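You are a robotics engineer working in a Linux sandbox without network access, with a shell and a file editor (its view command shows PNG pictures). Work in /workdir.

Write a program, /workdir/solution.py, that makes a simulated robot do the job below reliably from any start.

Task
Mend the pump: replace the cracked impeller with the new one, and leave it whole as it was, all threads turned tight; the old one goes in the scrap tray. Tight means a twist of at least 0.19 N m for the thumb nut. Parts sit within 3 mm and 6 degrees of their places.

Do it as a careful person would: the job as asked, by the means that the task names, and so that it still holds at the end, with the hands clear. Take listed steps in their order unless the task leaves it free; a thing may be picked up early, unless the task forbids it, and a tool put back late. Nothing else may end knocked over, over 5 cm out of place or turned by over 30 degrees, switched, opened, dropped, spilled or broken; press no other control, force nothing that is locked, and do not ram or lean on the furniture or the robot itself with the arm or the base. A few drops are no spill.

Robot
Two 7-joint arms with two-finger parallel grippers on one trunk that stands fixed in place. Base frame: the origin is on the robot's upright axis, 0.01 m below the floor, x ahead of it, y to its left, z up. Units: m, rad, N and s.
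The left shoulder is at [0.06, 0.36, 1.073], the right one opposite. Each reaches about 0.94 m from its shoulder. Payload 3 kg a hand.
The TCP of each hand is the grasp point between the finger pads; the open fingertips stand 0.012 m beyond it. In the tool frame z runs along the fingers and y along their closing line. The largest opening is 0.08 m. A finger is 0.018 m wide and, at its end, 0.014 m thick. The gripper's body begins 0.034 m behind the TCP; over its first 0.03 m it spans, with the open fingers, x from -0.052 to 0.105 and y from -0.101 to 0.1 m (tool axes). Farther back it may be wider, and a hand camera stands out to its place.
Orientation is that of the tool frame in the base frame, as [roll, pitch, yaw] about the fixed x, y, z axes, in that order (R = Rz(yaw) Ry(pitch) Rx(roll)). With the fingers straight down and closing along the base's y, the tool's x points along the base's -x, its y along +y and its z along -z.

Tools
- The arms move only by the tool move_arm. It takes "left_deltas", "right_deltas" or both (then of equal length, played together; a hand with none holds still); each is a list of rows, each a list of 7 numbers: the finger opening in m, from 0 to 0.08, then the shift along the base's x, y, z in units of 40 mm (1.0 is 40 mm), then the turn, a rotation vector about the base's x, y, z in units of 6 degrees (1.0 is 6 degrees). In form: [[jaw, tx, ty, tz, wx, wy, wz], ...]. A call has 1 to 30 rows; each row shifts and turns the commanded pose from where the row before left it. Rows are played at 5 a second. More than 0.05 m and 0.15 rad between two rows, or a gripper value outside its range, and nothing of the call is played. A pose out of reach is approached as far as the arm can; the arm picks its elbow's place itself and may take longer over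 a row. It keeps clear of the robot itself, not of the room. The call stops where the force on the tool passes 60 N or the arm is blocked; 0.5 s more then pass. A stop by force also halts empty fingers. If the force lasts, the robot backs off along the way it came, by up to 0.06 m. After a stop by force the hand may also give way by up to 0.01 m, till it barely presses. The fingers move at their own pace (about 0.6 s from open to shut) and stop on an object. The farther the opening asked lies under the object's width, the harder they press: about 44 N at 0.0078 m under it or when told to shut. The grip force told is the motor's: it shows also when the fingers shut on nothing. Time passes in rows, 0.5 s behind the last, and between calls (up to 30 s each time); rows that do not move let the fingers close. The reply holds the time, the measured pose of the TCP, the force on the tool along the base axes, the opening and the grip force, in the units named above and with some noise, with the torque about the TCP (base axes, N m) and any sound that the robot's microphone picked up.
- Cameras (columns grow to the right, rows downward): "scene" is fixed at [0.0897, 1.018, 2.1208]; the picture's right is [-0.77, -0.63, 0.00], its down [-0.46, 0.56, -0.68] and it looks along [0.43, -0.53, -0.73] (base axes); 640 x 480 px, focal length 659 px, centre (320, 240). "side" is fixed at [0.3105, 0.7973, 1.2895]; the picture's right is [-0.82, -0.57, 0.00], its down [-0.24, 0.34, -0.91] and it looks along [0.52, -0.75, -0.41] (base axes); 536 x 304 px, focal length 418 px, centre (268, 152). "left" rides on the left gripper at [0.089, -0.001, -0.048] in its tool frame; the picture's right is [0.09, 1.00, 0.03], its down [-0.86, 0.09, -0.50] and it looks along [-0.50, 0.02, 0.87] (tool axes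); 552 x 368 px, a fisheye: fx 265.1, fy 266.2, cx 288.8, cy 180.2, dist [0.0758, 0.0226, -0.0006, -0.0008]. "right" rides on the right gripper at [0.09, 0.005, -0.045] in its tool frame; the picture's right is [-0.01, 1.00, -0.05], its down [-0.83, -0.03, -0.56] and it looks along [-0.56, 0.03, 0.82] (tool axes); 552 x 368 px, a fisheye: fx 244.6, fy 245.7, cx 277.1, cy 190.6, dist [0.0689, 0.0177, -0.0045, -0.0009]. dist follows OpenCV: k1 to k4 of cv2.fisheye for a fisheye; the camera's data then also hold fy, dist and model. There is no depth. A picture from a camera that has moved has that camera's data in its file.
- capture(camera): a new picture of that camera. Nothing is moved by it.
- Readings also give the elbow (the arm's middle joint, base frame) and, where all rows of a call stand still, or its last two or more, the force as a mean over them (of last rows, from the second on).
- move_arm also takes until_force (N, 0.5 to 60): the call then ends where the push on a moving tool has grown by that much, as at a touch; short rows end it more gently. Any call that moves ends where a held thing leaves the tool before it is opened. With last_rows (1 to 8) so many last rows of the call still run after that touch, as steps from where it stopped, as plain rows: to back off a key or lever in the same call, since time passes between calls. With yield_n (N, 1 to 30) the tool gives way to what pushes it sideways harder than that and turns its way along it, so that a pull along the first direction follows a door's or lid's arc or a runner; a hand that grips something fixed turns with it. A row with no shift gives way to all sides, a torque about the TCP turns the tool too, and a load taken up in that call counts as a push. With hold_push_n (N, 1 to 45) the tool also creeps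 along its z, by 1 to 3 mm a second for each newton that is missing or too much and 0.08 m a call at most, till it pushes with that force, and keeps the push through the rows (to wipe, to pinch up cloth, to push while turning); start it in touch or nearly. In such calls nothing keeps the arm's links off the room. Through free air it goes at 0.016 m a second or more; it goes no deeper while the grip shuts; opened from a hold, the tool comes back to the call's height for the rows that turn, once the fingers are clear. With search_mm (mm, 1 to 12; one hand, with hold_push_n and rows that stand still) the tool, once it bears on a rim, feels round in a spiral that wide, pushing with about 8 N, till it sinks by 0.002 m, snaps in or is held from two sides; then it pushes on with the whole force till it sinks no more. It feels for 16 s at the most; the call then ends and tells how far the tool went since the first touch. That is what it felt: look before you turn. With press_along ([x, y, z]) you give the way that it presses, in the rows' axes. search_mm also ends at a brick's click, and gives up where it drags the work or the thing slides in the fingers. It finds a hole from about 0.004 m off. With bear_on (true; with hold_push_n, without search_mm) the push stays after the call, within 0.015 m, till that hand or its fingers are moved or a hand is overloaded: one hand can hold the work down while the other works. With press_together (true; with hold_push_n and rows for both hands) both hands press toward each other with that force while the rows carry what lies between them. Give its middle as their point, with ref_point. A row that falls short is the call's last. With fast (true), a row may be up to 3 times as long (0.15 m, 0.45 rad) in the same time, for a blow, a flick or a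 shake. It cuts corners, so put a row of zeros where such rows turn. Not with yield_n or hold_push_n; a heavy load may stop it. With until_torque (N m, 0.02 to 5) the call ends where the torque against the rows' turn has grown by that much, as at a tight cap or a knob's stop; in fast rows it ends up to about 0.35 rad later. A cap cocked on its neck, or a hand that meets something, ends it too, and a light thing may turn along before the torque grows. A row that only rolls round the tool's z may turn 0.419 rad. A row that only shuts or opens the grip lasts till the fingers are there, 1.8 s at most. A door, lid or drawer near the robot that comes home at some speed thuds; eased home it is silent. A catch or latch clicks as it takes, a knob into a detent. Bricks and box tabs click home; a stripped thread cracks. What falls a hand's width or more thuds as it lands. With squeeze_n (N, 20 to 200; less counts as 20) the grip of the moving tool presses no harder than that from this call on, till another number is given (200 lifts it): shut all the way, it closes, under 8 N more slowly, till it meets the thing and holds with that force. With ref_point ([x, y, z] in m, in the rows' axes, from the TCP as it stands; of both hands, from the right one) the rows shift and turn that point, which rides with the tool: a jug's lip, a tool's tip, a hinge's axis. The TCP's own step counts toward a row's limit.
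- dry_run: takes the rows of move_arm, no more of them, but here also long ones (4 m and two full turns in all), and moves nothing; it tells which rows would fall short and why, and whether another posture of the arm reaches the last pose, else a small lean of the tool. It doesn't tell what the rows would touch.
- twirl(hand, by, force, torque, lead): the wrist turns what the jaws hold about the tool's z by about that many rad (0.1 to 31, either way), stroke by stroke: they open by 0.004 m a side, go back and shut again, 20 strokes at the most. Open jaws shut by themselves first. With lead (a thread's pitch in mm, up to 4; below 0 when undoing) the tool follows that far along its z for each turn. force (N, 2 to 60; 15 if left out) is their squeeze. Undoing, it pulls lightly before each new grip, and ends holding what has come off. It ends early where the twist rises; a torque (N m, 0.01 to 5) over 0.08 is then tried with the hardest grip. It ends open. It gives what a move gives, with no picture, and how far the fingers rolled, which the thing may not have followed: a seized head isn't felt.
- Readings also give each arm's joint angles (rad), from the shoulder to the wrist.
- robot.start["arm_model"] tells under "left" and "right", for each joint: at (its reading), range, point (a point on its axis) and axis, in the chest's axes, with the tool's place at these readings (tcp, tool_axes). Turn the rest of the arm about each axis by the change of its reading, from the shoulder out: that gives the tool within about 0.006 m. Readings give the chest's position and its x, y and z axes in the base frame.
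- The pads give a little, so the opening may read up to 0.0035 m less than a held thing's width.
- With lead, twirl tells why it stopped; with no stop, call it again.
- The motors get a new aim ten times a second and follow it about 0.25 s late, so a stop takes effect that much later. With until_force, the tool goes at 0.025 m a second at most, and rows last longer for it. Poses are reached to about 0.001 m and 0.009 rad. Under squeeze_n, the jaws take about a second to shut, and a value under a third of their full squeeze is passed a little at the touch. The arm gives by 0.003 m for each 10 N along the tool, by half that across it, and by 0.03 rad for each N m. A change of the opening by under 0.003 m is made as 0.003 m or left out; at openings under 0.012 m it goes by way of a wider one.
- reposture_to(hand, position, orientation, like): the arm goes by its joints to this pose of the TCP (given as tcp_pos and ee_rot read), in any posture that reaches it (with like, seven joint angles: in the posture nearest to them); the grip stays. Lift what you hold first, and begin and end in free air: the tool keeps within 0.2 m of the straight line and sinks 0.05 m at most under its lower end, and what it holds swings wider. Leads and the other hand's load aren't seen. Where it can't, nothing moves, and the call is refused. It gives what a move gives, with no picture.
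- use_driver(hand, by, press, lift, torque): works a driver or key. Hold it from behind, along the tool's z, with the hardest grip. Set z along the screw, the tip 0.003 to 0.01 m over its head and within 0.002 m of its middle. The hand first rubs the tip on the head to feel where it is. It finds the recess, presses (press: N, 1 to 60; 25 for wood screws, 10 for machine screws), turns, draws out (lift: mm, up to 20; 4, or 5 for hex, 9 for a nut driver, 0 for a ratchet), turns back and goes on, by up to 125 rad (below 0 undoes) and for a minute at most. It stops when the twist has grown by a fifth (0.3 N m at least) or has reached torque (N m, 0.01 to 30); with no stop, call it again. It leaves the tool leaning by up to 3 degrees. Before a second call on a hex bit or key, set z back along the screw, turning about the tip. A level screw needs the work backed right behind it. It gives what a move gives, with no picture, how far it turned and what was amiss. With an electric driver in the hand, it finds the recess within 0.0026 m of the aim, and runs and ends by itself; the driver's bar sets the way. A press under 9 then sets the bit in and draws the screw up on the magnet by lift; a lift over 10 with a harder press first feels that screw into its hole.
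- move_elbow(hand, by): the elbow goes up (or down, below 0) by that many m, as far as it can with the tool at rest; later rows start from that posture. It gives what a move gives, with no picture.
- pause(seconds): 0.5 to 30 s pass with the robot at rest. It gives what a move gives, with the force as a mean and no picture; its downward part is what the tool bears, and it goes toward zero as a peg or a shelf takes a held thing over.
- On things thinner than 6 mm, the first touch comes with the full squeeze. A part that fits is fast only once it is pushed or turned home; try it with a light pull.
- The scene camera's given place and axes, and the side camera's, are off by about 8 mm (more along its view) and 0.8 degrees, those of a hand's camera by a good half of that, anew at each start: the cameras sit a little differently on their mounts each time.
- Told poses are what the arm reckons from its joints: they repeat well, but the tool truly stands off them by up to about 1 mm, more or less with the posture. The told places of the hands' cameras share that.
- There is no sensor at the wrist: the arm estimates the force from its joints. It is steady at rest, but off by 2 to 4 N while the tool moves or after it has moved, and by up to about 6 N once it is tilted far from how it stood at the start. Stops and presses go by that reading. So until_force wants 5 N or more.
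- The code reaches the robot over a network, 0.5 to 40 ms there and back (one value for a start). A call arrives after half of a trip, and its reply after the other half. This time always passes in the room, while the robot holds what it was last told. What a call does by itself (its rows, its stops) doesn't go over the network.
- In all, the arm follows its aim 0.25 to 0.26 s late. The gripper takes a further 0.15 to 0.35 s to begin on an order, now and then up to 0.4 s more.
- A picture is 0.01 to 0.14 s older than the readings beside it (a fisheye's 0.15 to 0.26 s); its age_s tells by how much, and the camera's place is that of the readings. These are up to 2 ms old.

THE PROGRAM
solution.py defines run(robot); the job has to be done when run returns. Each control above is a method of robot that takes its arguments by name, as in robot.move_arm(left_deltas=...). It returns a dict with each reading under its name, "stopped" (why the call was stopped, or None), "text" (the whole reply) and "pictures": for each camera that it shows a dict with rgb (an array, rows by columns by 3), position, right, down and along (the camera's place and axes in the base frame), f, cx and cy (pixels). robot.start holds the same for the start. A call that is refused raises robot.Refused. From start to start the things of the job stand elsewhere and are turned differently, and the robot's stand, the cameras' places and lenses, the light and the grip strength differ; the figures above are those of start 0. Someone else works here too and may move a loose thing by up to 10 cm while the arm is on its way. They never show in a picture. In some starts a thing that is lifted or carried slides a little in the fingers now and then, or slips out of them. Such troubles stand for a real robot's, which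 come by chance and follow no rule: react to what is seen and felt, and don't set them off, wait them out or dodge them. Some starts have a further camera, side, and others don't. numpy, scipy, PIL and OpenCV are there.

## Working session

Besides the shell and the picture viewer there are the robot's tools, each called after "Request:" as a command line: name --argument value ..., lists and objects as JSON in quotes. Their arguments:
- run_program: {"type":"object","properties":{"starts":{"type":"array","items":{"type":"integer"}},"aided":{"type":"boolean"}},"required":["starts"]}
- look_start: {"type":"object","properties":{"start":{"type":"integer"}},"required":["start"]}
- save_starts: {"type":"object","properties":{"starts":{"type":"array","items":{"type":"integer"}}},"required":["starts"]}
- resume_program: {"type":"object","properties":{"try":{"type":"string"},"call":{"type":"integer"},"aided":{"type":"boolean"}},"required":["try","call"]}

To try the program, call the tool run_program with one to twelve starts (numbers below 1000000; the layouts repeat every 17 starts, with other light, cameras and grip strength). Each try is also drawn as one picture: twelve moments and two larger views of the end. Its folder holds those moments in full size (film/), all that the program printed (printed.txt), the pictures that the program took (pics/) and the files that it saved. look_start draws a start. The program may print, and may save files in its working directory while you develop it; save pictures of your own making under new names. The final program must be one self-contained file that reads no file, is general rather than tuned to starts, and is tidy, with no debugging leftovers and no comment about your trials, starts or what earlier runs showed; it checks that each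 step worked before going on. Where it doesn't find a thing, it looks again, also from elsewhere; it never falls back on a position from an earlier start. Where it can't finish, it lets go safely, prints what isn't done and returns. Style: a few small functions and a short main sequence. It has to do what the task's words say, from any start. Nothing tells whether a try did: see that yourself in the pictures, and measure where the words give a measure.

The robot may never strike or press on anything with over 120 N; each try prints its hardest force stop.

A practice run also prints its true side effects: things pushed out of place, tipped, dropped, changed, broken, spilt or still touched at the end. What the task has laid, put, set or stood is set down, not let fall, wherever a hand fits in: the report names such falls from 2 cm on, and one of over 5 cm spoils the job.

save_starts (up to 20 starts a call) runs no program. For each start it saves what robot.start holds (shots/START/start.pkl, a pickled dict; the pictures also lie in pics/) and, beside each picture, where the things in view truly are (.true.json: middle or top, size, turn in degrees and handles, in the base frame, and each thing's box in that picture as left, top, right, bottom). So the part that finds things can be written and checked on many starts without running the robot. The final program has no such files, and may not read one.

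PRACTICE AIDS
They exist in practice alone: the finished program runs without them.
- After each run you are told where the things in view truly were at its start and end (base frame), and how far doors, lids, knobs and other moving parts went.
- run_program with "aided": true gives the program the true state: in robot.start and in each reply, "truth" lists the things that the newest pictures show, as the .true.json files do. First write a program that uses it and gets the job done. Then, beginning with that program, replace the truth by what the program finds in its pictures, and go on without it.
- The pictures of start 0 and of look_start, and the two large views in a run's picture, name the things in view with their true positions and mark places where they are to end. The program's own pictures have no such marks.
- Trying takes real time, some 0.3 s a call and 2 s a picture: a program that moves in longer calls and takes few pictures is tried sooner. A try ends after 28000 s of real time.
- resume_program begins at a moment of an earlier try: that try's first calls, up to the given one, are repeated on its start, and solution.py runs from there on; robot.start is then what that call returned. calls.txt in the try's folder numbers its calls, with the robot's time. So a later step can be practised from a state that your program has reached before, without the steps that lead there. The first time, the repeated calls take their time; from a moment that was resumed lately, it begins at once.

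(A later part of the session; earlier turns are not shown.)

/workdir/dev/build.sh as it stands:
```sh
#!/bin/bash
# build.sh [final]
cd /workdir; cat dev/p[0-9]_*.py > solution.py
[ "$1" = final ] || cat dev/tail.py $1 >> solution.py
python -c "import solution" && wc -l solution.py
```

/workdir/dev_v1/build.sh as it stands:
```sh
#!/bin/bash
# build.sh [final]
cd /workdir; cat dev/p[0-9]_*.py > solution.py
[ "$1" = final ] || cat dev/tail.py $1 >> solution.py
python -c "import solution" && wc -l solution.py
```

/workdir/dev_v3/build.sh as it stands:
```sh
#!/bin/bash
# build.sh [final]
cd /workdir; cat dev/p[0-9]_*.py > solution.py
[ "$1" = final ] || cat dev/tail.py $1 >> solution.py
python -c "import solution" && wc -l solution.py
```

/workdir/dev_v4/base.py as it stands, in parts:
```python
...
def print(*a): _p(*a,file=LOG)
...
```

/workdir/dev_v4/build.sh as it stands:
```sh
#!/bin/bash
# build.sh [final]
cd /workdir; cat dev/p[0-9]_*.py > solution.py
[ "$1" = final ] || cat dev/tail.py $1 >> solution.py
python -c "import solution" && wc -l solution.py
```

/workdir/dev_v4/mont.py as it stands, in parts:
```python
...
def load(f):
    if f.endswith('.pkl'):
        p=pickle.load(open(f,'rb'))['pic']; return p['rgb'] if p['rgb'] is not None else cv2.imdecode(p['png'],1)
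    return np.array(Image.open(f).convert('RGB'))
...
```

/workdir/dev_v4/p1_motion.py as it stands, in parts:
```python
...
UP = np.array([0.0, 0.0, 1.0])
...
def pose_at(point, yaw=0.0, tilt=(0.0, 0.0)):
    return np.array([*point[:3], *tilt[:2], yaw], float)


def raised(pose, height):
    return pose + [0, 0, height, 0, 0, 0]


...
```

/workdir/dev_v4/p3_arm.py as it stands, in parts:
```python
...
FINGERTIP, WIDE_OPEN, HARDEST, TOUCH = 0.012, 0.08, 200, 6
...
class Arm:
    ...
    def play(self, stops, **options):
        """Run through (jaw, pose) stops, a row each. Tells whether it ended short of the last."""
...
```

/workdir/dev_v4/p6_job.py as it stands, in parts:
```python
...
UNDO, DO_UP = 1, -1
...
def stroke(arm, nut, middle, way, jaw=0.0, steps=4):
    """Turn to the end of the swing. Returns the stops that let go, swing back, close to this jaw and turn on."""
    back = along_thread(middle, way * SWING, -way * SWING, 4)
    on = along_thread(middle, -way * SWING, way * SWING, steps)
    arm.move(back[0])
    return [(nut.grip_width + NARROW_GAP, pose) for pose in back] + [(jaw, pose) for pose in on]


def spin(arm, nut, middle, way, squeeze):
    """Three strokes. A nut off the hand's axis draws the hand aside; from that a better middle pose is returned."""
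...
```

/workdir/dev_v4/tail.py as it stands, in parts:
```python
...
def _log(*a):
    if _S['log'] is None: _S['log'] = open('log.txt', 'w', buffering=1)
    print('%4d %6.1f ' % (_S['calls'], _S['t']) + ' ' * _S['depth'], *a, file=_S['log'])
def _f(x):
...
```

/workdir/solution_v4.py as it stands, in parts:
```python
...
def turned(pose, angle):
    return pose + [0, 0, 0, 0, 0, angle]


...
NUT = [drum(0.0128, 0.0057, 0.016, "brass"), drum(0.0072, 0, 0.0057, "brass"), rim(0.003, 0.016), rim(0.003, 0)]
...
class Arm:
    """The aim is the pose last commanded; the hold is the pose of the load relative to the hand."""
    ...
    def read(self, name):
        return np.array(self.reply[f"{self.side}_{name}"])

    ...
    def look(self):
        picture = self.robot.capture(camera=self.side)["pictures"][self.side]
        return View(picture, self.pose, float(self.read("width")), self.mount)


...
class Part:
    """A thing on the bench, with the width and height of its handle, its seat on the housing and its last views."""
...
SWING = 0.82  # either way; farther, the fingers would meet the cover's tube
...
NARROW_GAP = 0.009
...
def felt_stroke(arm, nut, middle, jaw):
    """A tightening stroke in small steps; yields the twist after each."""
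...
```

View /workdir/runs/027_start1006/film/06_587s.png

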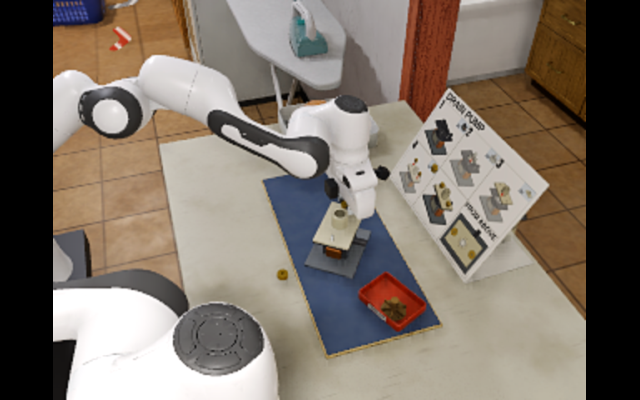

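```bash
cd /workdir
cat > dev/expT.py <<'EOF'


def _run(robot):
    arm = Arm(robot, "left")
    width = float(arm.read("width"))
    nut = Part("nut", NUT, (width + 0.0008, 0.013))
    arm.jaw = 0.0
    middle = turned(arm.pose, SWING)
    _log('middle', _f(middle), width)
    arm.look()
    idle = list(felt_stroke(arm, nut, middle, nut.grip_width + NARROW_GAP))
    _log('IDLE', np.round(idle, 2), np.mean(idle))
    for k in range(9):
        tw = list(felt_stroke(arm, nut, middle, 0.0))
        _log('STROKE', k, np.round(np.array(tw) - np.mean(idle), 2))
        arm.look()
EOF
dev/build.sh dev/expT.py; cat dev/mkres.py | head -40; cat dev/tz2.sh
```

```text
1502 solution.py
# mkres.py name=dir:view ... -> dev/expR.py : restores the bench from a saved view's state (chosen by the left TCP at resume)
import pickle,sys,glob
import numpy as np
out={}
for a in sys.argv[1:]:
    d,n,plan=a.split(':'); fs=[f'/workdir/runs/{d}/v{i:03d}.pkl' for i in range(1,int(n)+1)]
    ds=[pickle.load(open(f,'rb')) for f in fs]
    st=ds[-1]['state']; st['mounts']={x['side']:x['mount'] for x in ds}; st['plan']=plan
    out[next(x['pic']['f'] for x in ds if x['side']=='left')]=st
open('/workdir/dev/expR.py','w').write('''
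_ST=_pk.loads(%r)
def _run(robot):
    st=_ST[robot.capture(camera='left')['pictures']['left']['f']]
    robot.start.setdefault('arm_model',_pk.loads(%r))
    bench=Bench(robot); bench.resize(st['scale']); bench.board,bench.board_half=st['board'],st['half']
    for p,(n,pose,m) in zip((bench.pump,bench.tray,*bench.pump_parts),st['parts']): p.pose=pose; p.mounted=bool(m)
    bench.tray.shape=[block(*2*np.array(st['tray']),0,.022)]; bench.pump_home=bench.pump.pose
    bench.arms.sort(key=lambda a:a.side!=st['first']); _S['bench']=bench
    for a in bench.arms: a.mount[:]=st['mounts'][a.side]
    for item in st['plan'].split(','):
        step,who=item.split('.'); part=bench.nuts[int(who)] if who in '01' else getattr(bench,who)
        print(item,pursue(bench,globals()[step],part))
def elbow(bench,_):
    arm=bench.arms[0]; hover(bench,arm,bench.pump.pose,0.0)
    for by in (0.3,-0.04,-0.04,0.3):
        arm.reply=arm.robot.r.move_elbow(hand=arm.side,by=by); _log('ELBOW',by,arm.read('elbow'),arm.read('joint angles'),_f(arm.pose),arm.reply['t'],arm.reply['text'][:150].replace('\\n','/'))
        fit(bench.shape_of(bench.pump),bench.pump.pose,[arm.look()],[.005,.005,.005,0,0,.05])
    return True
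'''%(pickle.dumps(out),pickle.dumps(pickle.load(open(sorted(glob.glob('/workdir/shots/*/start.pkl'))[0],'rb'))['arm_model'])))
#!/bin/bash
# number of felt strokes, idle stroke and last strokes of each tightening
for d in /workdir/runs/$1_start*; do echo "== ${d##*start}"; /workdir/dev/tz.sh ${d##*/} | awk '/^--/{if(n)print n-1" | " l2 " | " l1; n=0; first=""; l1=""; next} NF>2{n++; if(n==1)first=$0; l3=l2; l2=l1; l1=$0} END{print n-1" | " l2 " | " l1}'; done
```

```bash
cd /workdir && python - <<'EOF'
import pickle,glob
m=pickle.dumps(pickle.load(open(sorted(glob.glob('/workdir/shots/*/start.pkl'))[0],'rb'))['arm_model'])
open('dev/armmodel.py','w').write("\n_AM=_pk.loads(%r)\n"%m)
s=open('dev/expT.py').read().replace("def _run(robot):\n","def _run(robot):\n    robot.start.setdefault('arm_model',_AM)\n")
open('dev/expT.py','w').write(s)
EOF
dev/build.sh "dev/armmodel.py dev/expT.py"
```

```text
1505 solution.py
```

Request:
resume_program --try "027_start1006" --call 241 --aided true

```text
start 1006: the program ran to its end; ended at 587 s after 1 calls; force stops 0; side effects: dp nut0 is still touched; picture: runs/028_start1006/film.png
truly, at the start (base frame, m): drain pump middle [0.794, 0.102, 0.865], turned -129.0 degrees; new impeller middle [0.634, 0.001, 0.83], turned -56.0 degrees; pump cover middle [0.79, 0.105, 0.917], turned -129.0 degrees; thumb nut middle [0.824, 0.147, 0.911], turned -129.0 degrees; thumb nut middle [0.756, 0.063, 0.911], turned -129.0 degrees; scrap tray top [0.822, -0.082, 0.817], turned -69.0 degrees; scrap tray middle [0.822, -0.082, 0.826], turned -69.0 degrees; blue work board middle [0.784, 0.138, 0.809], turned -93.0 degrees
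truly, at the end (base frame, m): drain pump middle [0.777, 0.111, 0.865], turned -130.0 degrees; new impeller middle [0.772, 0.115, 0.894], turned -67.0 degrees; pump cover middle [0.773, 0.114, 0.917], turned -130.0 degrees; thumb nut middle [0.807, 0.156, 0.913], turned -48.0 degrees; thumb nut middle [0.617, 0.084, 0.812], turned 92.0 degrees; cracked impeller middle [0.818, -0.102, 0.836], turned -130.0 degrees; scrap tray top [0.822, -0.082, 0.817], turned -69.0 degrees; blue work board middle [0.785, 0.138, 0.809], turned -93.0 degrees; scrap tray middle [0.822, -0.082, 0.826], turned -69.0 degrees; drain pump leaflet middle [1.11, 0.126, 0.937], turned -90.0 degrees
CRASH TypeError("'NoneType' object is not subscriptable")
```

```bash
cd /workdir && cat runs/028_start1006/log.txt
```

```text
   0    0.0  middle [807.2 156.1 921.0 | -0.1 -0.0 -129.8] 0.0255
   1    0.0    TRUE drain pump [777. 111. 865.] foot 0.813 yaw -130.0 tilt 0
   1    0.0    TRUE new impeller [772. 115. 894.] foot 0.875 yaw -67.0 tilt 0
   1    0.0    TRUE pump cover [773. 114. 917.] foot 0.897 yaw -130.0 tilt 0
   1    0.0    TRUE thumb nut [807. 156. 913.] foot 0.904 yaw -48.0 tilt 0
   1    0.0    TRUE thumb nut [617.  84. 812.] foot 0.804 yaw 92.0 tilt 0
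   1    0.0    TRUE cracked impeller [ 818. -102.  836.] foot 0.817 yaw -130.0 tilt 0
   1    0.0    TRUE scrap tray [822. -82. 817.] foot 0 yaw -69.0 tilt None
   1    0.0    TRUE scrap tray [822. -82. 826.] foot 0.813 yaw -69.0 tilt 0
   1    0.0  Traceback (most recent call last):
  File "solution.py", line 1484, in run
    try: _run(_Robot(robot))
         ~~~~^^^^^^^^^^^^^^^
  File "solution.py", line 1500, in _run
    idle = list(felt_stroke(arm, nut, middle, nut.grip_width + NARROW_GAP))
                                              ^^^^^^^^^^^^^^
  File "solution.py", line 527, in grip_width
    return self.shape[0].high if self.by_faces else 2 * self.radius if self.tumbled else self.handle[0]
                                 ^^^^^^^^^^^^^
  File "solution.py", line 523, in by_faces
    return self.tumbled and not self.round
           ^^^^^^^^^^^^
  File "solution.py", line 518, in tumbled
    return tilt_of(self.pose) > (1.2 if self.round else 1.8)
           ~~~~~~~^^^^^^^^^^^
  File "solution.py", line 87, in tilt_of
    return np.hypot(pose[3], pose[4])
                    ~~~~^^^
TypeError: 'NoneType' object is not subscriptable

   1    0.0  END cpu 1
```

```bash
cd /workdir && sed -i 's/    arm.jaw = 0.0/    arm.jaw = 0.0; nut.pose = pose_at(0*UP)/' dev/expT.py && dev/build.sh "dev/armmodel.py dev/expT.py"
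```

```text
1505 solution.py
```

Request:
resume_program --try "027_start1006" --call 241 --aided true

```text
start 1006: the program ran to its end; ended at 712 s after 147 calls; force stops 0; side effects: dp nut0 is still touched; picture: runs/029_start1006/film.png
truly, at the start (base frame, m): drain pump middle [0.794, 0.102, 0.865], turned -129.0 degrees; new impeller middle [0.634, 0.001, 0.83], turned -56.0 degrees; pump cover middle [0.79, 0.105, 0.917], turned -129.0 degrees; thumb nut middle [0.824, 0.147, 0.911], turned -129.0 degrees; thumb nut middle [0.756, 0.063, 0.911], turned -129.0 degrees; scrap tray top [0.822, -0.082, 0.817], turned -69.0 degrees; scrap tray middle [0.822, -0.082, 0.826], turned -69.0 degrees; blue work board middle [0.784, 0.138, 0.809], turned -93.0 degrees
truly, at the end (base frame, m): drain pump middle [0.758, 0.15, 0.865], turned 159.0 degrees; pump cover middle [0.759, 0.155, 0.917], turned 160.0 degrees; thumb nut middle [0.811, 0.136, 0.911], turned -33.0 degrees; thumb nut middle [0.617, 0.084, 0.812], turned 92.0 degrees; cracked impeller middle [0.818, -0.102, 0.836], turned -130.0 degrees; scrap tray top [0.822, -0.082, 0.817], turned -69.0 degrees; blue work board middle [0.785, 0.138, 0.809], turned -93.0 degrees; scrap tray middle [0.822, -0.082, 0.826], turned -69.0 degrees; drain pump leaflet middle [1.11, 0.126, 0.937], turned -90.0 degrees
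CRASH Trouble('the fingers lost the nut')
```

```bash
cd /workdir && grep -v " \. l " runs/029_start1006/log.txt | cut -c1-200; tail -75 runs/029_start1006/log.txt | cut -c1-220
```

```text
   0    0.0  middle [807.2 156.1 921.0 | -0.1 -0.0 -129.8] 0.0255
   1    0.0    TRUE drain pump [777. 111. 865.] foot 0.813 yaw -130.0 tilt 0
   1    0.0    TRUE pump cover [773. 114. 917.] foot 0.897 yaw -130.0 tilt 0
   1    0.0    TRUE thumb nut [807. 156. 913.] foot 0.904 yaw -48.0 tilt 0
   1    0.0    TRUE thumb nut [617.  84. 812.] foot 0.804 yaw 92.0 tilt 0
   1    0.0    TRUE cracked impeller [ 818. -102.  836.] foot 0.817 yaw -130.0 tilt 0
   1    0.0    TRUE scrap tray [822. -82. 817.] foot 0 yaw -69.0 tilt None
   1    0.0    TRUE scrap tray [822. -82. 826.] foot 0.813 yaw -69.0 tilt 0
  16  599.7  IDLE [ 0.05  0.04  0.05  0.01  0.1   0.04  0.01 -0.04 -0.12 -0.05 -0.01  0.11  0.17] 0.02769230769230769
  31  612.6  STROKE 0 [-0.16 -0.11 -0.27 -0.11 -0.11 -0.04 -0.06  0.01  0.06  0.09  0.06  0.01  0.02]
  47  625.8  STROKE 1 [-0.18 -0.18 -0.21  0.01 -0.05 -0.05 -0.08  0.    0.1   0.03  0.09 -0.01  0.01]
  63  638.9  STROKE 2 [ 0.04  0.07  0.08  0.03 -0.13 -0.12 -0.05 -0.08 -0.03 -0.03  0.01  0.02 -0.05]
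  79  652.2  STROKE 3 [-0.08 -0.02 -0.05  0.03 -0.02 -0.01  0.07  0.01 -0.11 -0.18 -0.13 -0.11  0.02]
  95  666.0  STROKE 4 [ 0.    0.01  0.03 -0.1  -0.15 -0.16 -0.11 -0.08  0.02 -0.04  0.01 -0.07 -0.11]
 111  679.1  STROKE 5 [-0.19 -0.1  -0.27 -0.25 -0.19 -0.11 -0.05 -0.04 -0.08 -0.01 -0.04 -0.03 -0.01]
 112  679.1    TRUE thumb nut [807. 156. 911.] foot 0.903 yaw 108.0 tilt 0
 127  693.3  STROKE 6 [-0.25 -0.11 -0.17 -0.02  0.22  0.34  0.17  0.16  0.11  0.41  0.15  0.41  0.38]
 128  693.3    TRUE drain pump [755. 143. 865.] foot 0.813 yaw -172.0 tilt 0
 128  693.3    TRUE pump cover [754. 149. 917.] foot 0.897 yaw -171.0 tilt 0
 143  706.7  STROKE 7 [ 0.01  0.36  0.13  0.17 -0.01  0.17  0.   -0.05  0.04  0.22  0.41  0.1   0.26]
 144  706.7    TRUE drain pump [782. 209. 865.] foot 0.813 yaw 103.0 tilt 0
 144  706.7    TRUE pump cover [788. 210. 917.] foot 0.897 yaw 103.0 tilt 0
 144  706.7    TRUE thumb nut [800. 157. 911.] foot 0.903 yaw -69.0 tilt 0
 147  711.7  Traceback (most recent call last):
  File "solution.py", line 1484, in run
    try: _run(_Robot(robot))
         ~~~~^^^^^^^^^^^^^^^
  File "solution.py", line 1503, in _run
    tw = list(felt_stroke(arm, nut, middle, 0.0))
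  File "solution.py", line 1119, in felt_stroke
    raise Trouble(f"the fingers lost the {nut.name}")
<run_path>.Trouble: the fingers lost the nut

 147  711.7  END cpu 1
  90  662.4    . l 1 [807.4 155.8 921.3] F [ 1.1 -0.7  0.8] Tz -0.05 w 25.2 48.9 
  91  663.1    . l 1 [807.4 155.8 921.3] F [-1.5 -1.6  1.8] Tz 0.05 w 25.2 49.1 
  92  663.8    . l 1 [807.4 155.8 921.3] F [-0.3  0.2  0.3] Tz -0.01 w 25.2 49.6 
  93  664.5    . l 1 [807.4 155.8 921.3] F [-1.4 -0.9  1.7] Tz 0.04 w 25.2 48.7 
  94  665.3    . l 1 [807.4 155.8 921.3] F [1.3 1.7 0.8] Tz -0.04 w 25.2 48.7 
  95  666.0    . l 1 [807.4 155.8 921.2] F [-2.  -0.6  1.3] Tz -0.08 w 25.2 49.2 
  95  666.0  STROKE 4 [ 0.    0.01  0.03 -0.1  -0.15 -0.16 -0.11 -0.08  0.02 -0.04  0.01 -0.07 -0.11]
  97  667.0    . l 2 [807.4 155.8 921.2] F [-2.2 -0.4  0.9] Tz -0.05 w 25.2 49.0 
  98  669.7    . l 6 squeeze=200 [807.4 155.5 922.1] F [ 0.2 -0.4  0.2] Tz -0.04 w 24.8 48.7 
  99  670.4    . l 1 [807.4 155.4 922.1] F [ 1.4 -0.7  4.1] Tz -0.16 w 24.8 48.7 
 100  671.1    . l 1 [807.3 155.4 922.1] F [-0.3  0.4  3.8] Tz -0.07 w 24.8 49.1 
 101  671.9    . l 1 [807.3 155.5 922.1] F [ 0.9 -0.5  3.6] Tz -0.24 w 24.8 49.4 
 102  672.6    . l 1 [807.2 155.5 922.1] F [0.7 0.5 2.9] Tz -0.22 w 24.8 48.8 
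 103  673.3    . l 1 [807.2 155.5 922.0] F [0.9 0.1 3. ] Tz -0.16 w 24.8 48.8 
 104  674.0    . l 1 [807.2 155.5 922.0] F [ 2.3 -0.8  3.9] Tz -0.08 w 24.8 48.7 
 105  674.8    . l 1 [807.1 155.5 922.0] F [ 2.6 -0.5  3.4] Tz -0.02 w 24.8 48.9 
 106  675.5    . l 1 [807.0 155.6 922.0] F [ 1.8 -2.   3.3] Tz -0.01 w 24.8 49.1 
 107  676.2    . l 1 [807.0 155.6 922.0] F [1.5 0.5 3.4] Tz -0.05 w 24.8 48.9 
 108  676.9    . l 1 [807.0 155.7 922.0] F [-0.2  0.3  4.5] Tz 0.02 w 24.8 49.5 
 109  677.7    . l 1 [806.9 155.7 921.9] F [ 0.6 -0.3  3.8] Tz -0.01 w 24.8 48.4 
 110  678.4    . l 1 [806.9 155.7 921.9] F [0.8 0.2 3.4] Tz 0.0 w 24.8 48.5 
 111  679.1    . l 1 [806.9 155.8 921.9] F [ 1.1 -1.   3.5] Tz 0.02 w 24.8 49.0 
 111  679.1  STROKE 5 [-0.19 -0.1  -0.27 -0.25 -0.19 -0.11 -0.05 -0.04 -0.08 -0.01 -0.04 -0.03 -0.01]
 112  679.1    TRUE thumb nut [807. 156. 911.] foot 0.903 yaw 108.0 tilt 0
 113  680.1    . l 2 [806.9 155.8 921.9] F [ 0.6 -0.1  3.6] Tz 0.0 w 24.8 49.3 
 114  683.0    . l 6 squeeze=200 [807.3 155.6 921.9] F [-0.8 -0.6 -1.4] Tz -0.21 w 25.2 49.6 
 115  684.5    . l 1 [807.2 155.6 921.9] F [-1.  -1.4  1.8] Tz -0.22 w 25.2 49.5 
 116  685.2    . l 1 [807.1 155.8 921.9] F [-4.  -4.1  3.1] Tz -0.08 w 25.2 49.1 
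 117  685.9    . l 1 [806.8 156.2 921.9] F [ 0.1 -3.   1. ] Tz -0.14 w 25.2 48.7 
 118  686.7    . l 1 [806.7 156.5 921.8] F [-2.1 -2.1  0. ] Tz 0.01 w 25.2 48.3 
 119  687.4    . l 1 [807.1 156.7 921.8] F [-0.7 -2.   2.2] Tz 0.25 w 25.2 49.2 
 120  688.3    . l 1 [807.2 156.8 921.9] F [ 0.9 -2.  -0.1] Tz 0.37 w 25.2 48.7 
 121  689.0    . l 1 [807.3 156.7 921.9] F [ 2.2 -2.2 -0.7] Tz 0.2 w 24.8 48.8 
 122  689.7    . l 1 [807.3 156.5 921.9] F [-1.2 -0.6 -0.9] Tz 0.19 w 24.8 49.0 
 123  690.4    . l 1 [807.8 157.2 922.0] F [-2.8  0.2  3.5] Tz 0.14 w 24.8 48.7 
 124  691.2    . l 1 [807.6 156.5 921.9] F [-2.   0.9  4.7] Tz 0.44 w 24.8 49.6 
 125  691.9    . l 1 [807.3 156.6 921.9] F [-3.5  2.1  5.2] Tz 0.18 w 24.8 48.4 
 126  692.6    . l 1 [807.4 156.6 921.9] F [-3.5  0.5  5.1] Tz 0.44 w 24.8 49.2 
 127  693.3    . l 1 [807.5 156.6 921.8] F [-1.4 -0.2  5.4] Tz 0.41 w 24.8 49.1 
 127  693.3  STROKE 6 [-0.25 -0.11 -0.17 -0.02  0.22  0.34  0.17  0.16  0.11  0.41  0.15  0.41  0.38]
 128  693.3    TRUE drain pump [755. 143. 865.] foot 0.813 yaw -172.0 tilt 0
 128  693.3    TRUE pump cover [754. 149. 917.] foot 0.897 yaw -171.0 tilt 0
 129  694.3    . l 2 [807.5 156.7 921.8] F [-1.9 -0.2  5.6] Tz 0.19 w 24.8 48.7 
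 130  697.1    . l 6 squeeze=200 [807.2 156.5 922.4] F [ 0.8 -1.   1.7] Tz 0.17 w 24.8 48.6 
 131  697.8    . l 1 [807.3 157.0 922.3] F [-2.5 -1.4  2.6] Tz 0.04 w 24.8 48.9 
 132  698.6    . l 1 [807.4 156.6 922.3] F [-1.3 -0.4  2.4] Tz 0.39 w 24.8 49.5 
 133  699.3    . l 1 [807.3 157.1 922.5] F [-0.5 -0.7  3.6] Tz 0.16 w 24.8 49.0 
 134  700.0    . l 1 [807.1 157.0 922.4] F [-4.1  0.3  3.7] Tz 0.2 w 24.8 48.8 
 135  700.7    . l 1 [806.8 156.8 922.4] F [-1.6 -1.9  2.5] Tz 0.02 w 24.8 48.9 
 136  701.6    . l 1 [806.8 157.2 922.3] F [-5.5  0.6  5.2] Tz 0.2 w 24.8 48.9 
 137  702.3    . l 1 [807.0 157.3 922.3] F [-1.4  0.7  2.6] Tz 0.03 w 24.8 49.2 
 138  703.0    . l 1 [806.9 157.0 922.3] F [-2.1 -0.2  0.4] Tz -0.02 w 24.8 49.3 
 139  703.7    . l 1 [806.9 156.8 922.0] F [ 0.9 -3.2  1.6] Tz 0.07 w 24.8 48.8 
 140  704.5    . l 1 [807.2 157.7 922.1] F [-0.9 -1.5  2.3] Tz 0.25 w 24.8 49.2 
 141  705.2    . l 1 [807.0 156.5 922.0] F [-2.3  1.   4.9] Tz 0.44 w 24.8 49.1 
 142  706.0    . l 1 [807.8 158.6 922.1] F [-0.3 -0.2  3.1] Tz 0.13 w 24.8 49.3 
 143  706.7    . l 1 [807.2 157.7 921.9] F [-4.2  1.5  4.7] Tz 0.29 w 24.8 48.0 
 143  706.7  STROKE 7 [ 0.01  0.36  0.13  0.17 -0.01  0.17  0.   -0.05  0.04  0.22  0.41  0.1   0.26]
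 144  706.7    TRUE drain pump [782. 209. 865.] foot 0.813 yaw 103.0 tilt 0
 144  706.7    TRUE pump cover [788. 210. 917.] foot 0.897 yaw 103.0 tilt 0
 144  706.7    TRUE thumb nut [800. 157. 911.] foot 0.903 yaw -69.0 tilt 0
 145  707.7    . l 2 [807.3 157.6 921.9] F [-1.   1.3  2.4] Tz -0.02 w 24.8 48.2 
 146  710.9    . l 6 squeeze=200 [806.6 156.3 921.7] F [-3.5 -0.2  1.9] Tz -0.04 w 20.1 49.4 
 147  711.7    . l 1 [807.6 157.7 922.0] F [-1.6  0.1  0.3] Tz 0.05 w 0.0 38.0 stopped in row 1 (left hand): the held thing left the tool; the commanded pose is now the measured one
 147  711.7  Traceback (most recent call last):
  File "solution.py", line 1484, in run
    try: _run(_Robot(robot))
         ~~~~^^^^^^^^^^^^^^^
  File "solution.py", line 1503, in _run
    tw = list(felt_stroke(arm, nut, middle, 0.0))
  File "solution.py", line 1119, in felt_stroke
    raise Trouble(f"the fingers lost the {nut.name}")
<run_path>.Trouble: the fingers lost the nut

 147  711.7  END cpu 1
```

```bash
cd /workdir
cat > dev/expT.py <<'EOF'


def pressed(arm, nut, middle, jaw, press, look):
    stops = stroke(arm, nut, middle, DO_UP, jaw, 13)
    arm.play(stops[:-13], squeeze_n=HARDEST)
    for j, pose in stops[-13:]:
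        arm.play([(j, raised(pose, -press))])
        t = arm.read("wrist_torque")[2]
        if look: arm.look()
        yield t

def _run(robot):
    robot.start.setdefault('arm_model',_AM)
    arm = Arm(robot, "left")
    width = float(arm.read("width"))
    nut = Part("nut", NUT, (width + 0.0008, 0.013))
    arm.jaw = 0.0; nut.pose = pose_at(0*UP)
    middle = turned(arm.pose, SWING)
    _log('middle', _f(middle), width)
    arm.look()
    middle = spin(arm, nut, middle, DO_UP, 30)
    idle = list(pressed(arm, nut, middle, nut.grip_width + NARROW_GAP, 0, False))
    _log('IDLE', np.round(idle, 2), np.mean(idle))
    for k in range(5):
        tw = list(pressed(arm, nut, middle, 0.0, 0.0045, k >= 2))
        _log('STROKE', k, np.round(np.array(tw) - np.mean(idle), 2))
EOF
dev/build.sh "dev/armmodel.py dev/expT.py"
```

```text
1514 solution.py
```

Request:
resume_program --try "027_start1006" --call 241 --aided true

```text
start 1006: the program ran to its end; ended at 680 s after 132 calls; force stops 0; side effects: dp nut0 is still touched; picture: runs/030_start1006/film.png
truly, at the start (base frame, m): drain pump middle [0.794, 0.102, 0.865], turned -129.0 degrees; new impeller middle [0.634, 0.001, 0.83], turned -56.0 degrees; pump cover middle [0.79, 0.105, 0.917], turned -129.0 degrees; thumb nut middle [0.824, 0.147, 0.911], turned -129.0 degrees; thumb nut middle [0.756, 0.063, 0.911], turned -129.0 degrees; scrap tray top [0.822, -0.082, 0.817], turned -69.0 degrees; scrap tray middle [0.822, -0.082, 0.826], turned -69.0 degrees; blue work board middle [0.784, 0.138, 0.809], turned -93.0 degrees
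truly, at the end (base frame, m): drain pump middle [0.779, 0.203, 0.865], turned 109.0 degrees; pump cover middle [0.785, 0.205, 0.917], turned 110.0 degrees; thumb nut middle [0.803, 0.154, 0.911], turned -68.0 degrees; thumb nut middle [0.617, 0.084, 0.812], turned 92.0 degrees; cracked impeller middle [0.818, -0.102, 0.836], turned -130.0 degrees; scrap tray top [0.822, -0.082, 0.817], turned -69.0 degrees; blue work board middle [0.785, 0.138, 0.809], turned -93.0 degrees; scrap tray middle [0.822, -0.082, 0.826], turned -69.0 degrees; drain pump leaflet middle [1.11, 0.126, 0.937], turned -90.0 degrees
```

```bash
cd /workdir && grep -v "TRUE \(pump cover\|scrap\|cracked\|new\)" runs/030_start1006/log.txt | cut -c1-150 | tail -n +20
```

```text
  17  611.3    . l 1 [807.0 155.5 921.4] F [-0.1 -0.1  0.6] Tz 0.02 w 35.7 0.0 
  18  612.0    . l 1 [807.3 156.8 921.2] F [ 0.6 -0.5  0.1] Tz -0.07 w 35.7 0.1 
  18  612.0  IDLE [ 0.01 -0.07 -0.02  0.    0.13  0.13  0.02 -0.07 -0.03  0.03  0.18  0.02 -0.07] 0.02
  19  613.0    . l 2 [807.2 156.1 921.5] F [ 0.6 -0.1  0.2] Tz -0.09 w 35.7 0.1 
  20  615.5    . l 6 squeeze=200 [807.0 155.5 921.3] F [-1.2 -2.1  0.8] Tz -0.01 w 25.2 48.7 
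  21  616.2    . l 1 [807.0 155.5 921.3] F [-3.7 -0.7  5.9] Tz -0.11 w 25.2 48.8 
  22  617.0    . l 1 [806.9 155.5 921.3] F [-2.7 -2.8  6.5] Tz -0.12 w 25.2 48.4 
  23  617.7    . l 1 [806.8 155.5 921.2] F [-4.5 -1.9  6.6] Tz -0.12 w 25.2 48.7 
  24  618.4    . l 1 [806.8 155.6 921.2] F [-3.2 -0.8  7.3] Tz -0.22 w 25.2 48.9 
  25  619.1    . l 1 [806.7 155.6 921.2] F [-4.2 -2.3  9.2] Tz -0.06 w 25.2 48.7 
  26  619.9    . l 1 [806.6 155.6 921.2] F [-3.1 -1.2  7.2] Tz -0.06 w 25.2 49.1 
  27  620.6    . l 1 [806.6 155.7 921.2] F [-3.4 -2.5  7.5] Tz 0.02 w 25.2 49.1 
  28  621.3    . l 1 [806.5 155.7 921.2] F [-2.4 -0.1  6.8] Tz -0.08 w 25.2 48.5 
  29  622.0    . l 1 [806.5 155.8 921.1] F [-3.   0.7  8.4] Tz -0.01 w 25.2 48.7 
  30  622.8    . l 1 [806.5 155.9 921.1] F [-4.6 -0.7  8.9] Tz 0.09 w 25.2 49.0 
  31  623.5    . l 1 [806.5 155.9 921.1] F [-2.4 -0.8  8.8] Tz -0.02 w 25.2 49.5 
  32  624.2    . l 1 [806.5 156.2 921.3] F [-2.5 -0.9  8.1] Tz 0.03 w 25.2 49.2 
  33  624.9    . l 1 [806.5 156.3 921.3] F [-3.1 -1.4  7.3] Tz 0.07 w 25.2 48.9 
  33  624.9  STROKE 0 [-0.13 -0.14 -0.14 -0.24 -0.08 -0.08  0.   -0.1  -0.03  0.07 -0.04  0.01  0.05]
  34  625.9    . l 2 [806.6 156.3 921.3] F [-5.5 -0.4  1.7] Tz 0.06 w 25.2 48.8 
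  35  628.8    . l 6 squeeze=200 [807.2 155.6 921.6] F [-0.5 -0.6  1.9] Tz -0.07 w 25.2 48.8 
  36  629.5    . l 1 [807.1 155.6 921.6] F [-3.3  0.   9.2] Tz -0.06 w 25.2 49.2 
  37  630.2    . l 1 [807.1 155.6 921.6] F [-3.7 -0.4  9.7] Tz 0.09 w 25.2 48.8 
  38  631.0    . l 1 [807.0 155.6 921.6] F [-2.5  0.5  9.6] Tz 0.12 w 25.2 48.6 
  39  631.7    . l 1 [807.0 155.6 921.6] F [-1.8 -0.4  7.9] Tz 0.13 w 25.2 48.8 
  40  632.4    . l 1 [807.0 155.6 921.6] F [-2.   0.4  8.9] Tz 0.06 w 25.2 48.8 
  41  633.1    . l 1 [806.9 155.7 921.5] F [-4.6  2.3  9.2] Tz -0.06 w 25.2 49.0 
  42  633.9    . l 1 [806.9 155.7 921.5] F [-2.3  0.7  9.9] Tz -0.05 w 25.2 49.1 
  43  634.6    . l 1 [806.8 155.7 921.5] F [-1.6  0.1  8.6] Tz -0.02 w 25.2 49.6 
  44  635.3    . l 1 [806.8 155.8 921.5] F [-4.4  1.2  9.4] Tz -0.04 w 25.2 48.9 
  45  636.0    . l 1 [806.8 155.8 921.5] F [-3.6  0.9  9. ] Tz 0.04 w 25.2 49.4 
  46  636.8    . l 1 [806.8 155.9 921.5] F [-4.5  1.3  9.1] Tz -0.02 w 25.2 49.7 
  47  637.5    . l 1 [806.8 155.9 921.4] F [-3.7  0.6  9.1] Tz 0.06 w 25.2 49.1 
  48  638.2    . l 1 [806.8 156.0 921.4] F [-1.7  0.6  9.4] Tz 0.09 w 25.2 48.8 
  48  638.2  STROKE 1 [-0.08  0.07  0.1   0.11  0.04 -0.08 -0.07 -0.04 -0.06  0.02 -0.04  0.04  0.07]
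  49  639.1    . l 2 [806.8 156.0 921.4] F [0.2 0.2 1.6] Tz 0.1 w 25.2 49.2 
  50  641.9    . l 6 squeeze=200 [807.5 156.0 921.8] F [-1.4 -0.3 -0.2] Tz 0.15 w 24.8 48.9 
  51  642.6    . l 1 [807.5 156.1 921.8] F [-2.   0.4  8.2] Tz 0.08 w 24.8 48.9 
  53  643.4    . l 1 [807.5 156.1 921.8] F [ 1.8 -1.3  6.9] Tz 0.14 w 24.8 48.9 
  55  644.1    . l 1 [807.5 156.1 921.7] F [ 1.9 -1.1  7.7] Tz 0.17 w 24.8 48.9 
  57  644.9    . l 1 [807.5 156.0 921.7] F [ 1.5 -2.9  6.9] Tz 0.12 w 24.8 49.0 
  59  645.7    . l 1 [807.5 156.0 921.7] F [ 1.5 -0.9  9.1] Tz 0.14 w 24.8 49.2 
  60  645.7    TRUE thumb nut [808. 156. 911.] foot 0.903 yaw 166.0 tilt 0
  61  646.5    . l 1 [807.5 156.0 921.7] F [-1.9  0.4  9.7] Tz 0.08 w 24.8 48.8 
  63  647.3    . l 1 [807.5 156.0 921.7] F [-1.3  1.5  9.8] Tz 0.05 w 24.8 49.5 
  65  648.0    . l 1 [807.5 156.0 921.6] F [-1.1 -0.5  7.7] Tz 0.01 w 24.8 48.9 
  67  648.8    . l 1 [807.5 156.0 921.6] F [-1.4  0.1  8.3] Tz 0.08 w 24.8 48.9 
  69  649.6    . l 1 [807.5 156.0 921.6] F [-2.   1.4  8.6] Tz 0.06 w 24.8 49.0 
  71  650.4    . l 1 [807.5 156.0 921.6] F [-2.4 -0.2  8.5] Tz 0.12 w 24.8 49.1 
  73  651.2    . l 1 [807.5 156.0 921.6] F [-1.8  1.1  9.3] Tz 0.1 w 24.8 48.6 
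  75  652.0    . l 1 [807.5 156.0 921.6] F [-2.6 -0.9  8.9] Tz 0.09 w 24.8 49.2 
  76  652.0  STROKE 2 [ 0.06  0.12  0.15  0.1   0.12  0.06  0.03 -0.01  0.06  0.04  0.1   0.08  0.07]
  77  652.9    . l 2 [807.5 156.0 921.6] F [ 3.2 -2.6  1.8] Tz 0.09 w 24.8 49.4 
  78  655.9    . l 6 squeeze=200 [807.1 155.6 921.1] F [-1.1 -1.1  0.2] Tz 0.15 w 25.2 49.3 
  79  656.6    . l 1 [807.1 155.6 921.1] F [-3.3  1.1  6.7] Tz 0.23 w 25.2 49.7 
  81  657.4    . l 1 [807.0 155.6 921.1] F [-5.2  0.9  8.9] Tz 0.26 w 25.2 49.1 
  83  658.2    . l 1 [807.2 155.6 921.1] F [-0.7 -1.2  5. ] Tz 0.28 w 25.2 49.0 
  85  658.9    . l 1 [807.5 155.7 921.0] F [-1.7  0.   7.4] Tz 0.27 w 25.2 49.0 
  87  659.7    . l 1 [807.7 155.7 921.0] F [1.5 0.4 4.2] Tz 0.34 w 25.2 49.2 
  89  660.5    . l 1 [807.7 155.8 920.9] F [ 2.7 -0.3  6.1] Tz 0.52 w 25.2 49.0 
  91  661.3    . l 1 [807.6 155.7 920.8] F [2.  1.1 6.7] Tz 0.74 w 25.2 48.9 
  93  662.0    . l 1 [807.5 155.7 920.8] F [-0.8  1.8  7.3] Tz 0.48 w 24.8 49.1 
  95  662.8    . l 1 [806.9 154.9 920.7] F [ 0.  -2.5  6.6] Tz 0.39 w 24.8 49.3 
  96  662.8    TRUE drain pump [771. 115. 865.] foot 0.813 yaw -138.0 tilt 0
  97  663.7    . l 1 [807.7 156.2 920.6] F [ 1.  -0.9  6.7] Tz 0.39 w 24.8 48.8 
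  98  663.7    TRUE drain pump [767. 121. 865.] foot 0.813 yaw -145.0 tilt 0
  99  664.6    . l 1 [807.6 156.2 920.6] F [ 1.6 -2.7  6. ] Tz 0.58 w 24.8 49.6 
 100  664.6    TRUE drain pump [763. 126. 865.] foot 0.813 yaw -152.0 tilt 0
 101  665.4    . l 1 [807.2 155.8 920.9] F [0.5 1.3 5.2] Tz 0.1 w 24.8 48.8 
 102  665.4    TRUE drain pump [759. 131. 865.] foot 0.813 yaw -159.0 tilt 0
 103  666.1    . l 1 [806.5 155.1 920.7] F [-6.4 -0.7 10.2] Tz 0.02 w 24.8 49.2 
 104  666.1    TRUE drain pump [756. 136. 865.] foot 0.813 yaw -165.0 tilt 0
 104  666.1  STROKE 3 [0.21 0.24 0.26 0.25 0.32 0.5  0.72 0.46 0.37 0.37 0.56 0.08 0.  ]
 105  667.1    . l 2 [806.5 155.2 920.7] F [ 0.8 -1.8  2.7] Tz 0.28 w 24.8 49.0 
 106  670.1    . l 6 squeeze=200 [808.0 157.4 923.0] F [2.  1.6 0. ] Tz 0.2 w 24.8 49.1 
 107  670.8    . l 1 [807.2 155.3 923.2] F [ 0.6 -0.6  6.4] Tz 0.33 w 24.8 48.9 
 108  670.8    TRUE thumb nut [807. 151. 911.] foot 0.903 yaw 15.0 tilt 0
 109  671.6    . l 1 [807.6 155.1 922.8] F [-3.5  0.1 10.3] Tz 0.33 w 24.8 49.1 
 110  671.6    TRUE drain pump [754. 142. 865.] foot 0.813 yaw -177.0 tilt 0
 111  672.3    . l 1 [808.4 155.1 922.9] F [ 2.6 -1.9  8.7] Tz 0.13 w 24.8 48.9 
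 112  672.3    TRUE drain pump [753. 147. 865.] foot 0.813 yaw 177.0 tilt 0
 113  673.1    . l 1 [807.3 154.6 922.8] F [-3.1 -0.2  8.2] Tz 0.17 w 24.8 49.3 
 114  673.1    TRUE drain pump [751. 153. 865.] foot 0.813 yaw 171.0 tilt 0
 114  673.1    TRUE thumb nut [805. 150. 911.] foot 0.903 yaw -4.0 tilt 0
 114  673.1    TRUE thumb nut [617.  84. 812.] foot 0.804 yaw 92.0 tilt 0
 115  673.9    . l 1 [807.0 154.9 922.7] F [ 2.8 -2.   7.6] Tz 0.17 w 24.8 48.7 
 116  673.9    TRUE drain pump [751. 160. 865.] foot 0.813 yaw 164.0 tilt 0
 117  674.7    . l 1 [807.3 155.2 922.8] F [-0.7  0.5  9.6] Tz 0.25 w 24.8 49.4 
 118  674.7    TRUE drain pump [752. 167. 865.] foot 0.813 yaw 157.0 tilt 0
 119  675.5    . l 1 [807.1 154.7 922.7] F [-2.8  1.  11.9] Tz 0.37 w 24.8 49.1 
 120  675.5    TRUE drain pump [754. 173. 865.] foot 0.813 yaw 151.0 tilt 0
 121  676.4    . l 1 [806.6 155.7 922.7] F [-3.1  2.5 11.8] Tz 0.3 w 24.8 49.4 
 122  676.4    TRUE drain pump [756. 180. 865.] foot 0.813 yaw 144.0 tilt 0
 122  676.4    TRUE thumb nut [803. 153. 911.] foot 0.903 yaw -32.0 tilt 0
 123  677.3    . l 1 [807.6 154.9 922.6] F [ 0.3 -1.5 12.3] Tz 0.54 w 24.8 48.8 
 124  677.3    TRUE drain pump [760. 185. 865.] foot 0.813 yaw 137.0 tilt 0
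 125  678.1    . l 1 [807.3 156.0 922.6] F [1.4 0.5 7.2] Tz 0.37 w 24.8 48.7 
 126  678.1    TRUE drain pump [763. 192. 865.] foot 0.813 yaw 130.0 tilt 0
 127  678.9    . l 1 [807.7 154.8 922.5] F [ 2.3 -0.5  8.4] Tz 0.06 w 24.8 48.6 
 128  678.9    TRUE drain pump [769. 196. 865.] foot 0.813 yaw 123.0 tilt 0
 129  679.7    . l 1 [807.7 156.9 922.5] F [-3.5  2.4  9.9] Tz 0.42 w 25.2 49.0 
 130  679.7    TRUE drain pump [774. 202. 865.] foot 0.813 yaw 116.0 tilt 0
 130  679.7    TRUE thumb nut [803. 156. 911.] foot 0.903 yaw -61.0 tilt 0
 131  680.4    . l 1 [807.8 153.9 922.8] F [-1.7 -2.1 11.7] Tz 0.19 w 25.2 48.5 
 132  680.4    TRUE drain pump [779. 203. 865.] foot 0.813 yaw 109.0 tilt 0
 132  680.4  STROKE 4 [0.31 0.31 0.11 0.15 0.15 0.23 0.35 0.28 0.52 0.35 0.04 0.4  0.17]
 132  680.4  END cpu 2
```

```bash
cd /workdir/dev && cat pv.py; python pv.py 030_start1006:15 030_start1006:18 030_start1006:22 030_start1006:23 030_start1006:24 030_start1006:27; python - <<'EOF'
import pickle,numpy as np
for n in range(2,41):
    d=pickle.load(open(f'/workdir/runs/030_start1006/v{n:03d}.pkl','rb'))
    t={ (x['name']):x for x in d['truth'] if x.get('centre',[0])[0]>.7}
    print(n, round(np.degrees(d['pose'][5]),1), t['thumb nut']['yaw'], t['drain pump']['yaw'], (t['thumb nut']['yaw']-t['drain pump']['yaw'])%360)
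EOF
```

```text
# pv.py dir:view[:size] ... plain views
from lib import *
ims=[]
for a in sys.argv[1:]:
    d,n=a.split(':')[:2]; v=loadv(f'/workdir/runs/{d}/v{int(n):03d}.pkl'); ims.append(v.picture['rgb'][::-1,::-1])
save(ims,min(2,len(ims)),'/workdir/v/a.png')
2 -90.1 -165.0 -130.0 325.0
3 -97.2 -173.0 -130.0 317.0
4 -104.3 -180.0 -130.0 310.0
5 -111.8 173.0 -130.0 303.0
6 -118.9 166.0 -130.0 296.0
7 -126.2 159.0 -130.0 289.0
8 -133.4 151.0 -130.0 281.0
9 -140.5 144.0 -130.0 274.0
10 -147.7 137.0 -130.0 267.0
11 -155.3 129.0 -130.0 259.0
12 -162.4 122.0 -130.0 252.0
13 -169.6 115.0 -130.0 245.0
14 -176.6 108.0 -130.0 238.0
15 -90.0 101.0 -130.0 231.0
16 -97.2 94.0 -130.0 224.0
17 -104.2 87.0 -130.0 217.0
18 -111.4 80.0 -130.0 210.0
19 -118.5 73.0 -130.0 203.0
20 -125.4 67.0 -130.0 197.0
21 -132.2 62.0 -130.0 192.0
22 -140.2 56.0 -132.0 188.0
23 -147.3 49.0 -138.0 187.0
24 -154.4 42.0 -145.0 187.0
25 -161.5 35.0 -152.0 187.0
26 -169.0 28.0 -159.0 187.0
27 -176.2 21.0 -165.0 186.0
28 -89.1 15.0 -171.0 186.0
29 -96.0 9.0 -177.0 186.0
30 -103.7 3.0 177.0 186.0
31 -110.7 -4.0 171.0 185.0
32 -117.9 -11.0 164.0 185.0
33 -125.6 -18.0 157.0 185.0
34 -132.3 -25.0 151.0 184.0
35 -139.9 -32.0 144.0 184.0
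36 -147.0 -39.0 137.0 184.0
37 -154.1 -46.0 130.0 184.0
38 -161.4 -53.0 123.0 184.0
39 -168.7 -61.0 116.0 183.0
40 -176.1 -68.0 109.0 183.0
```

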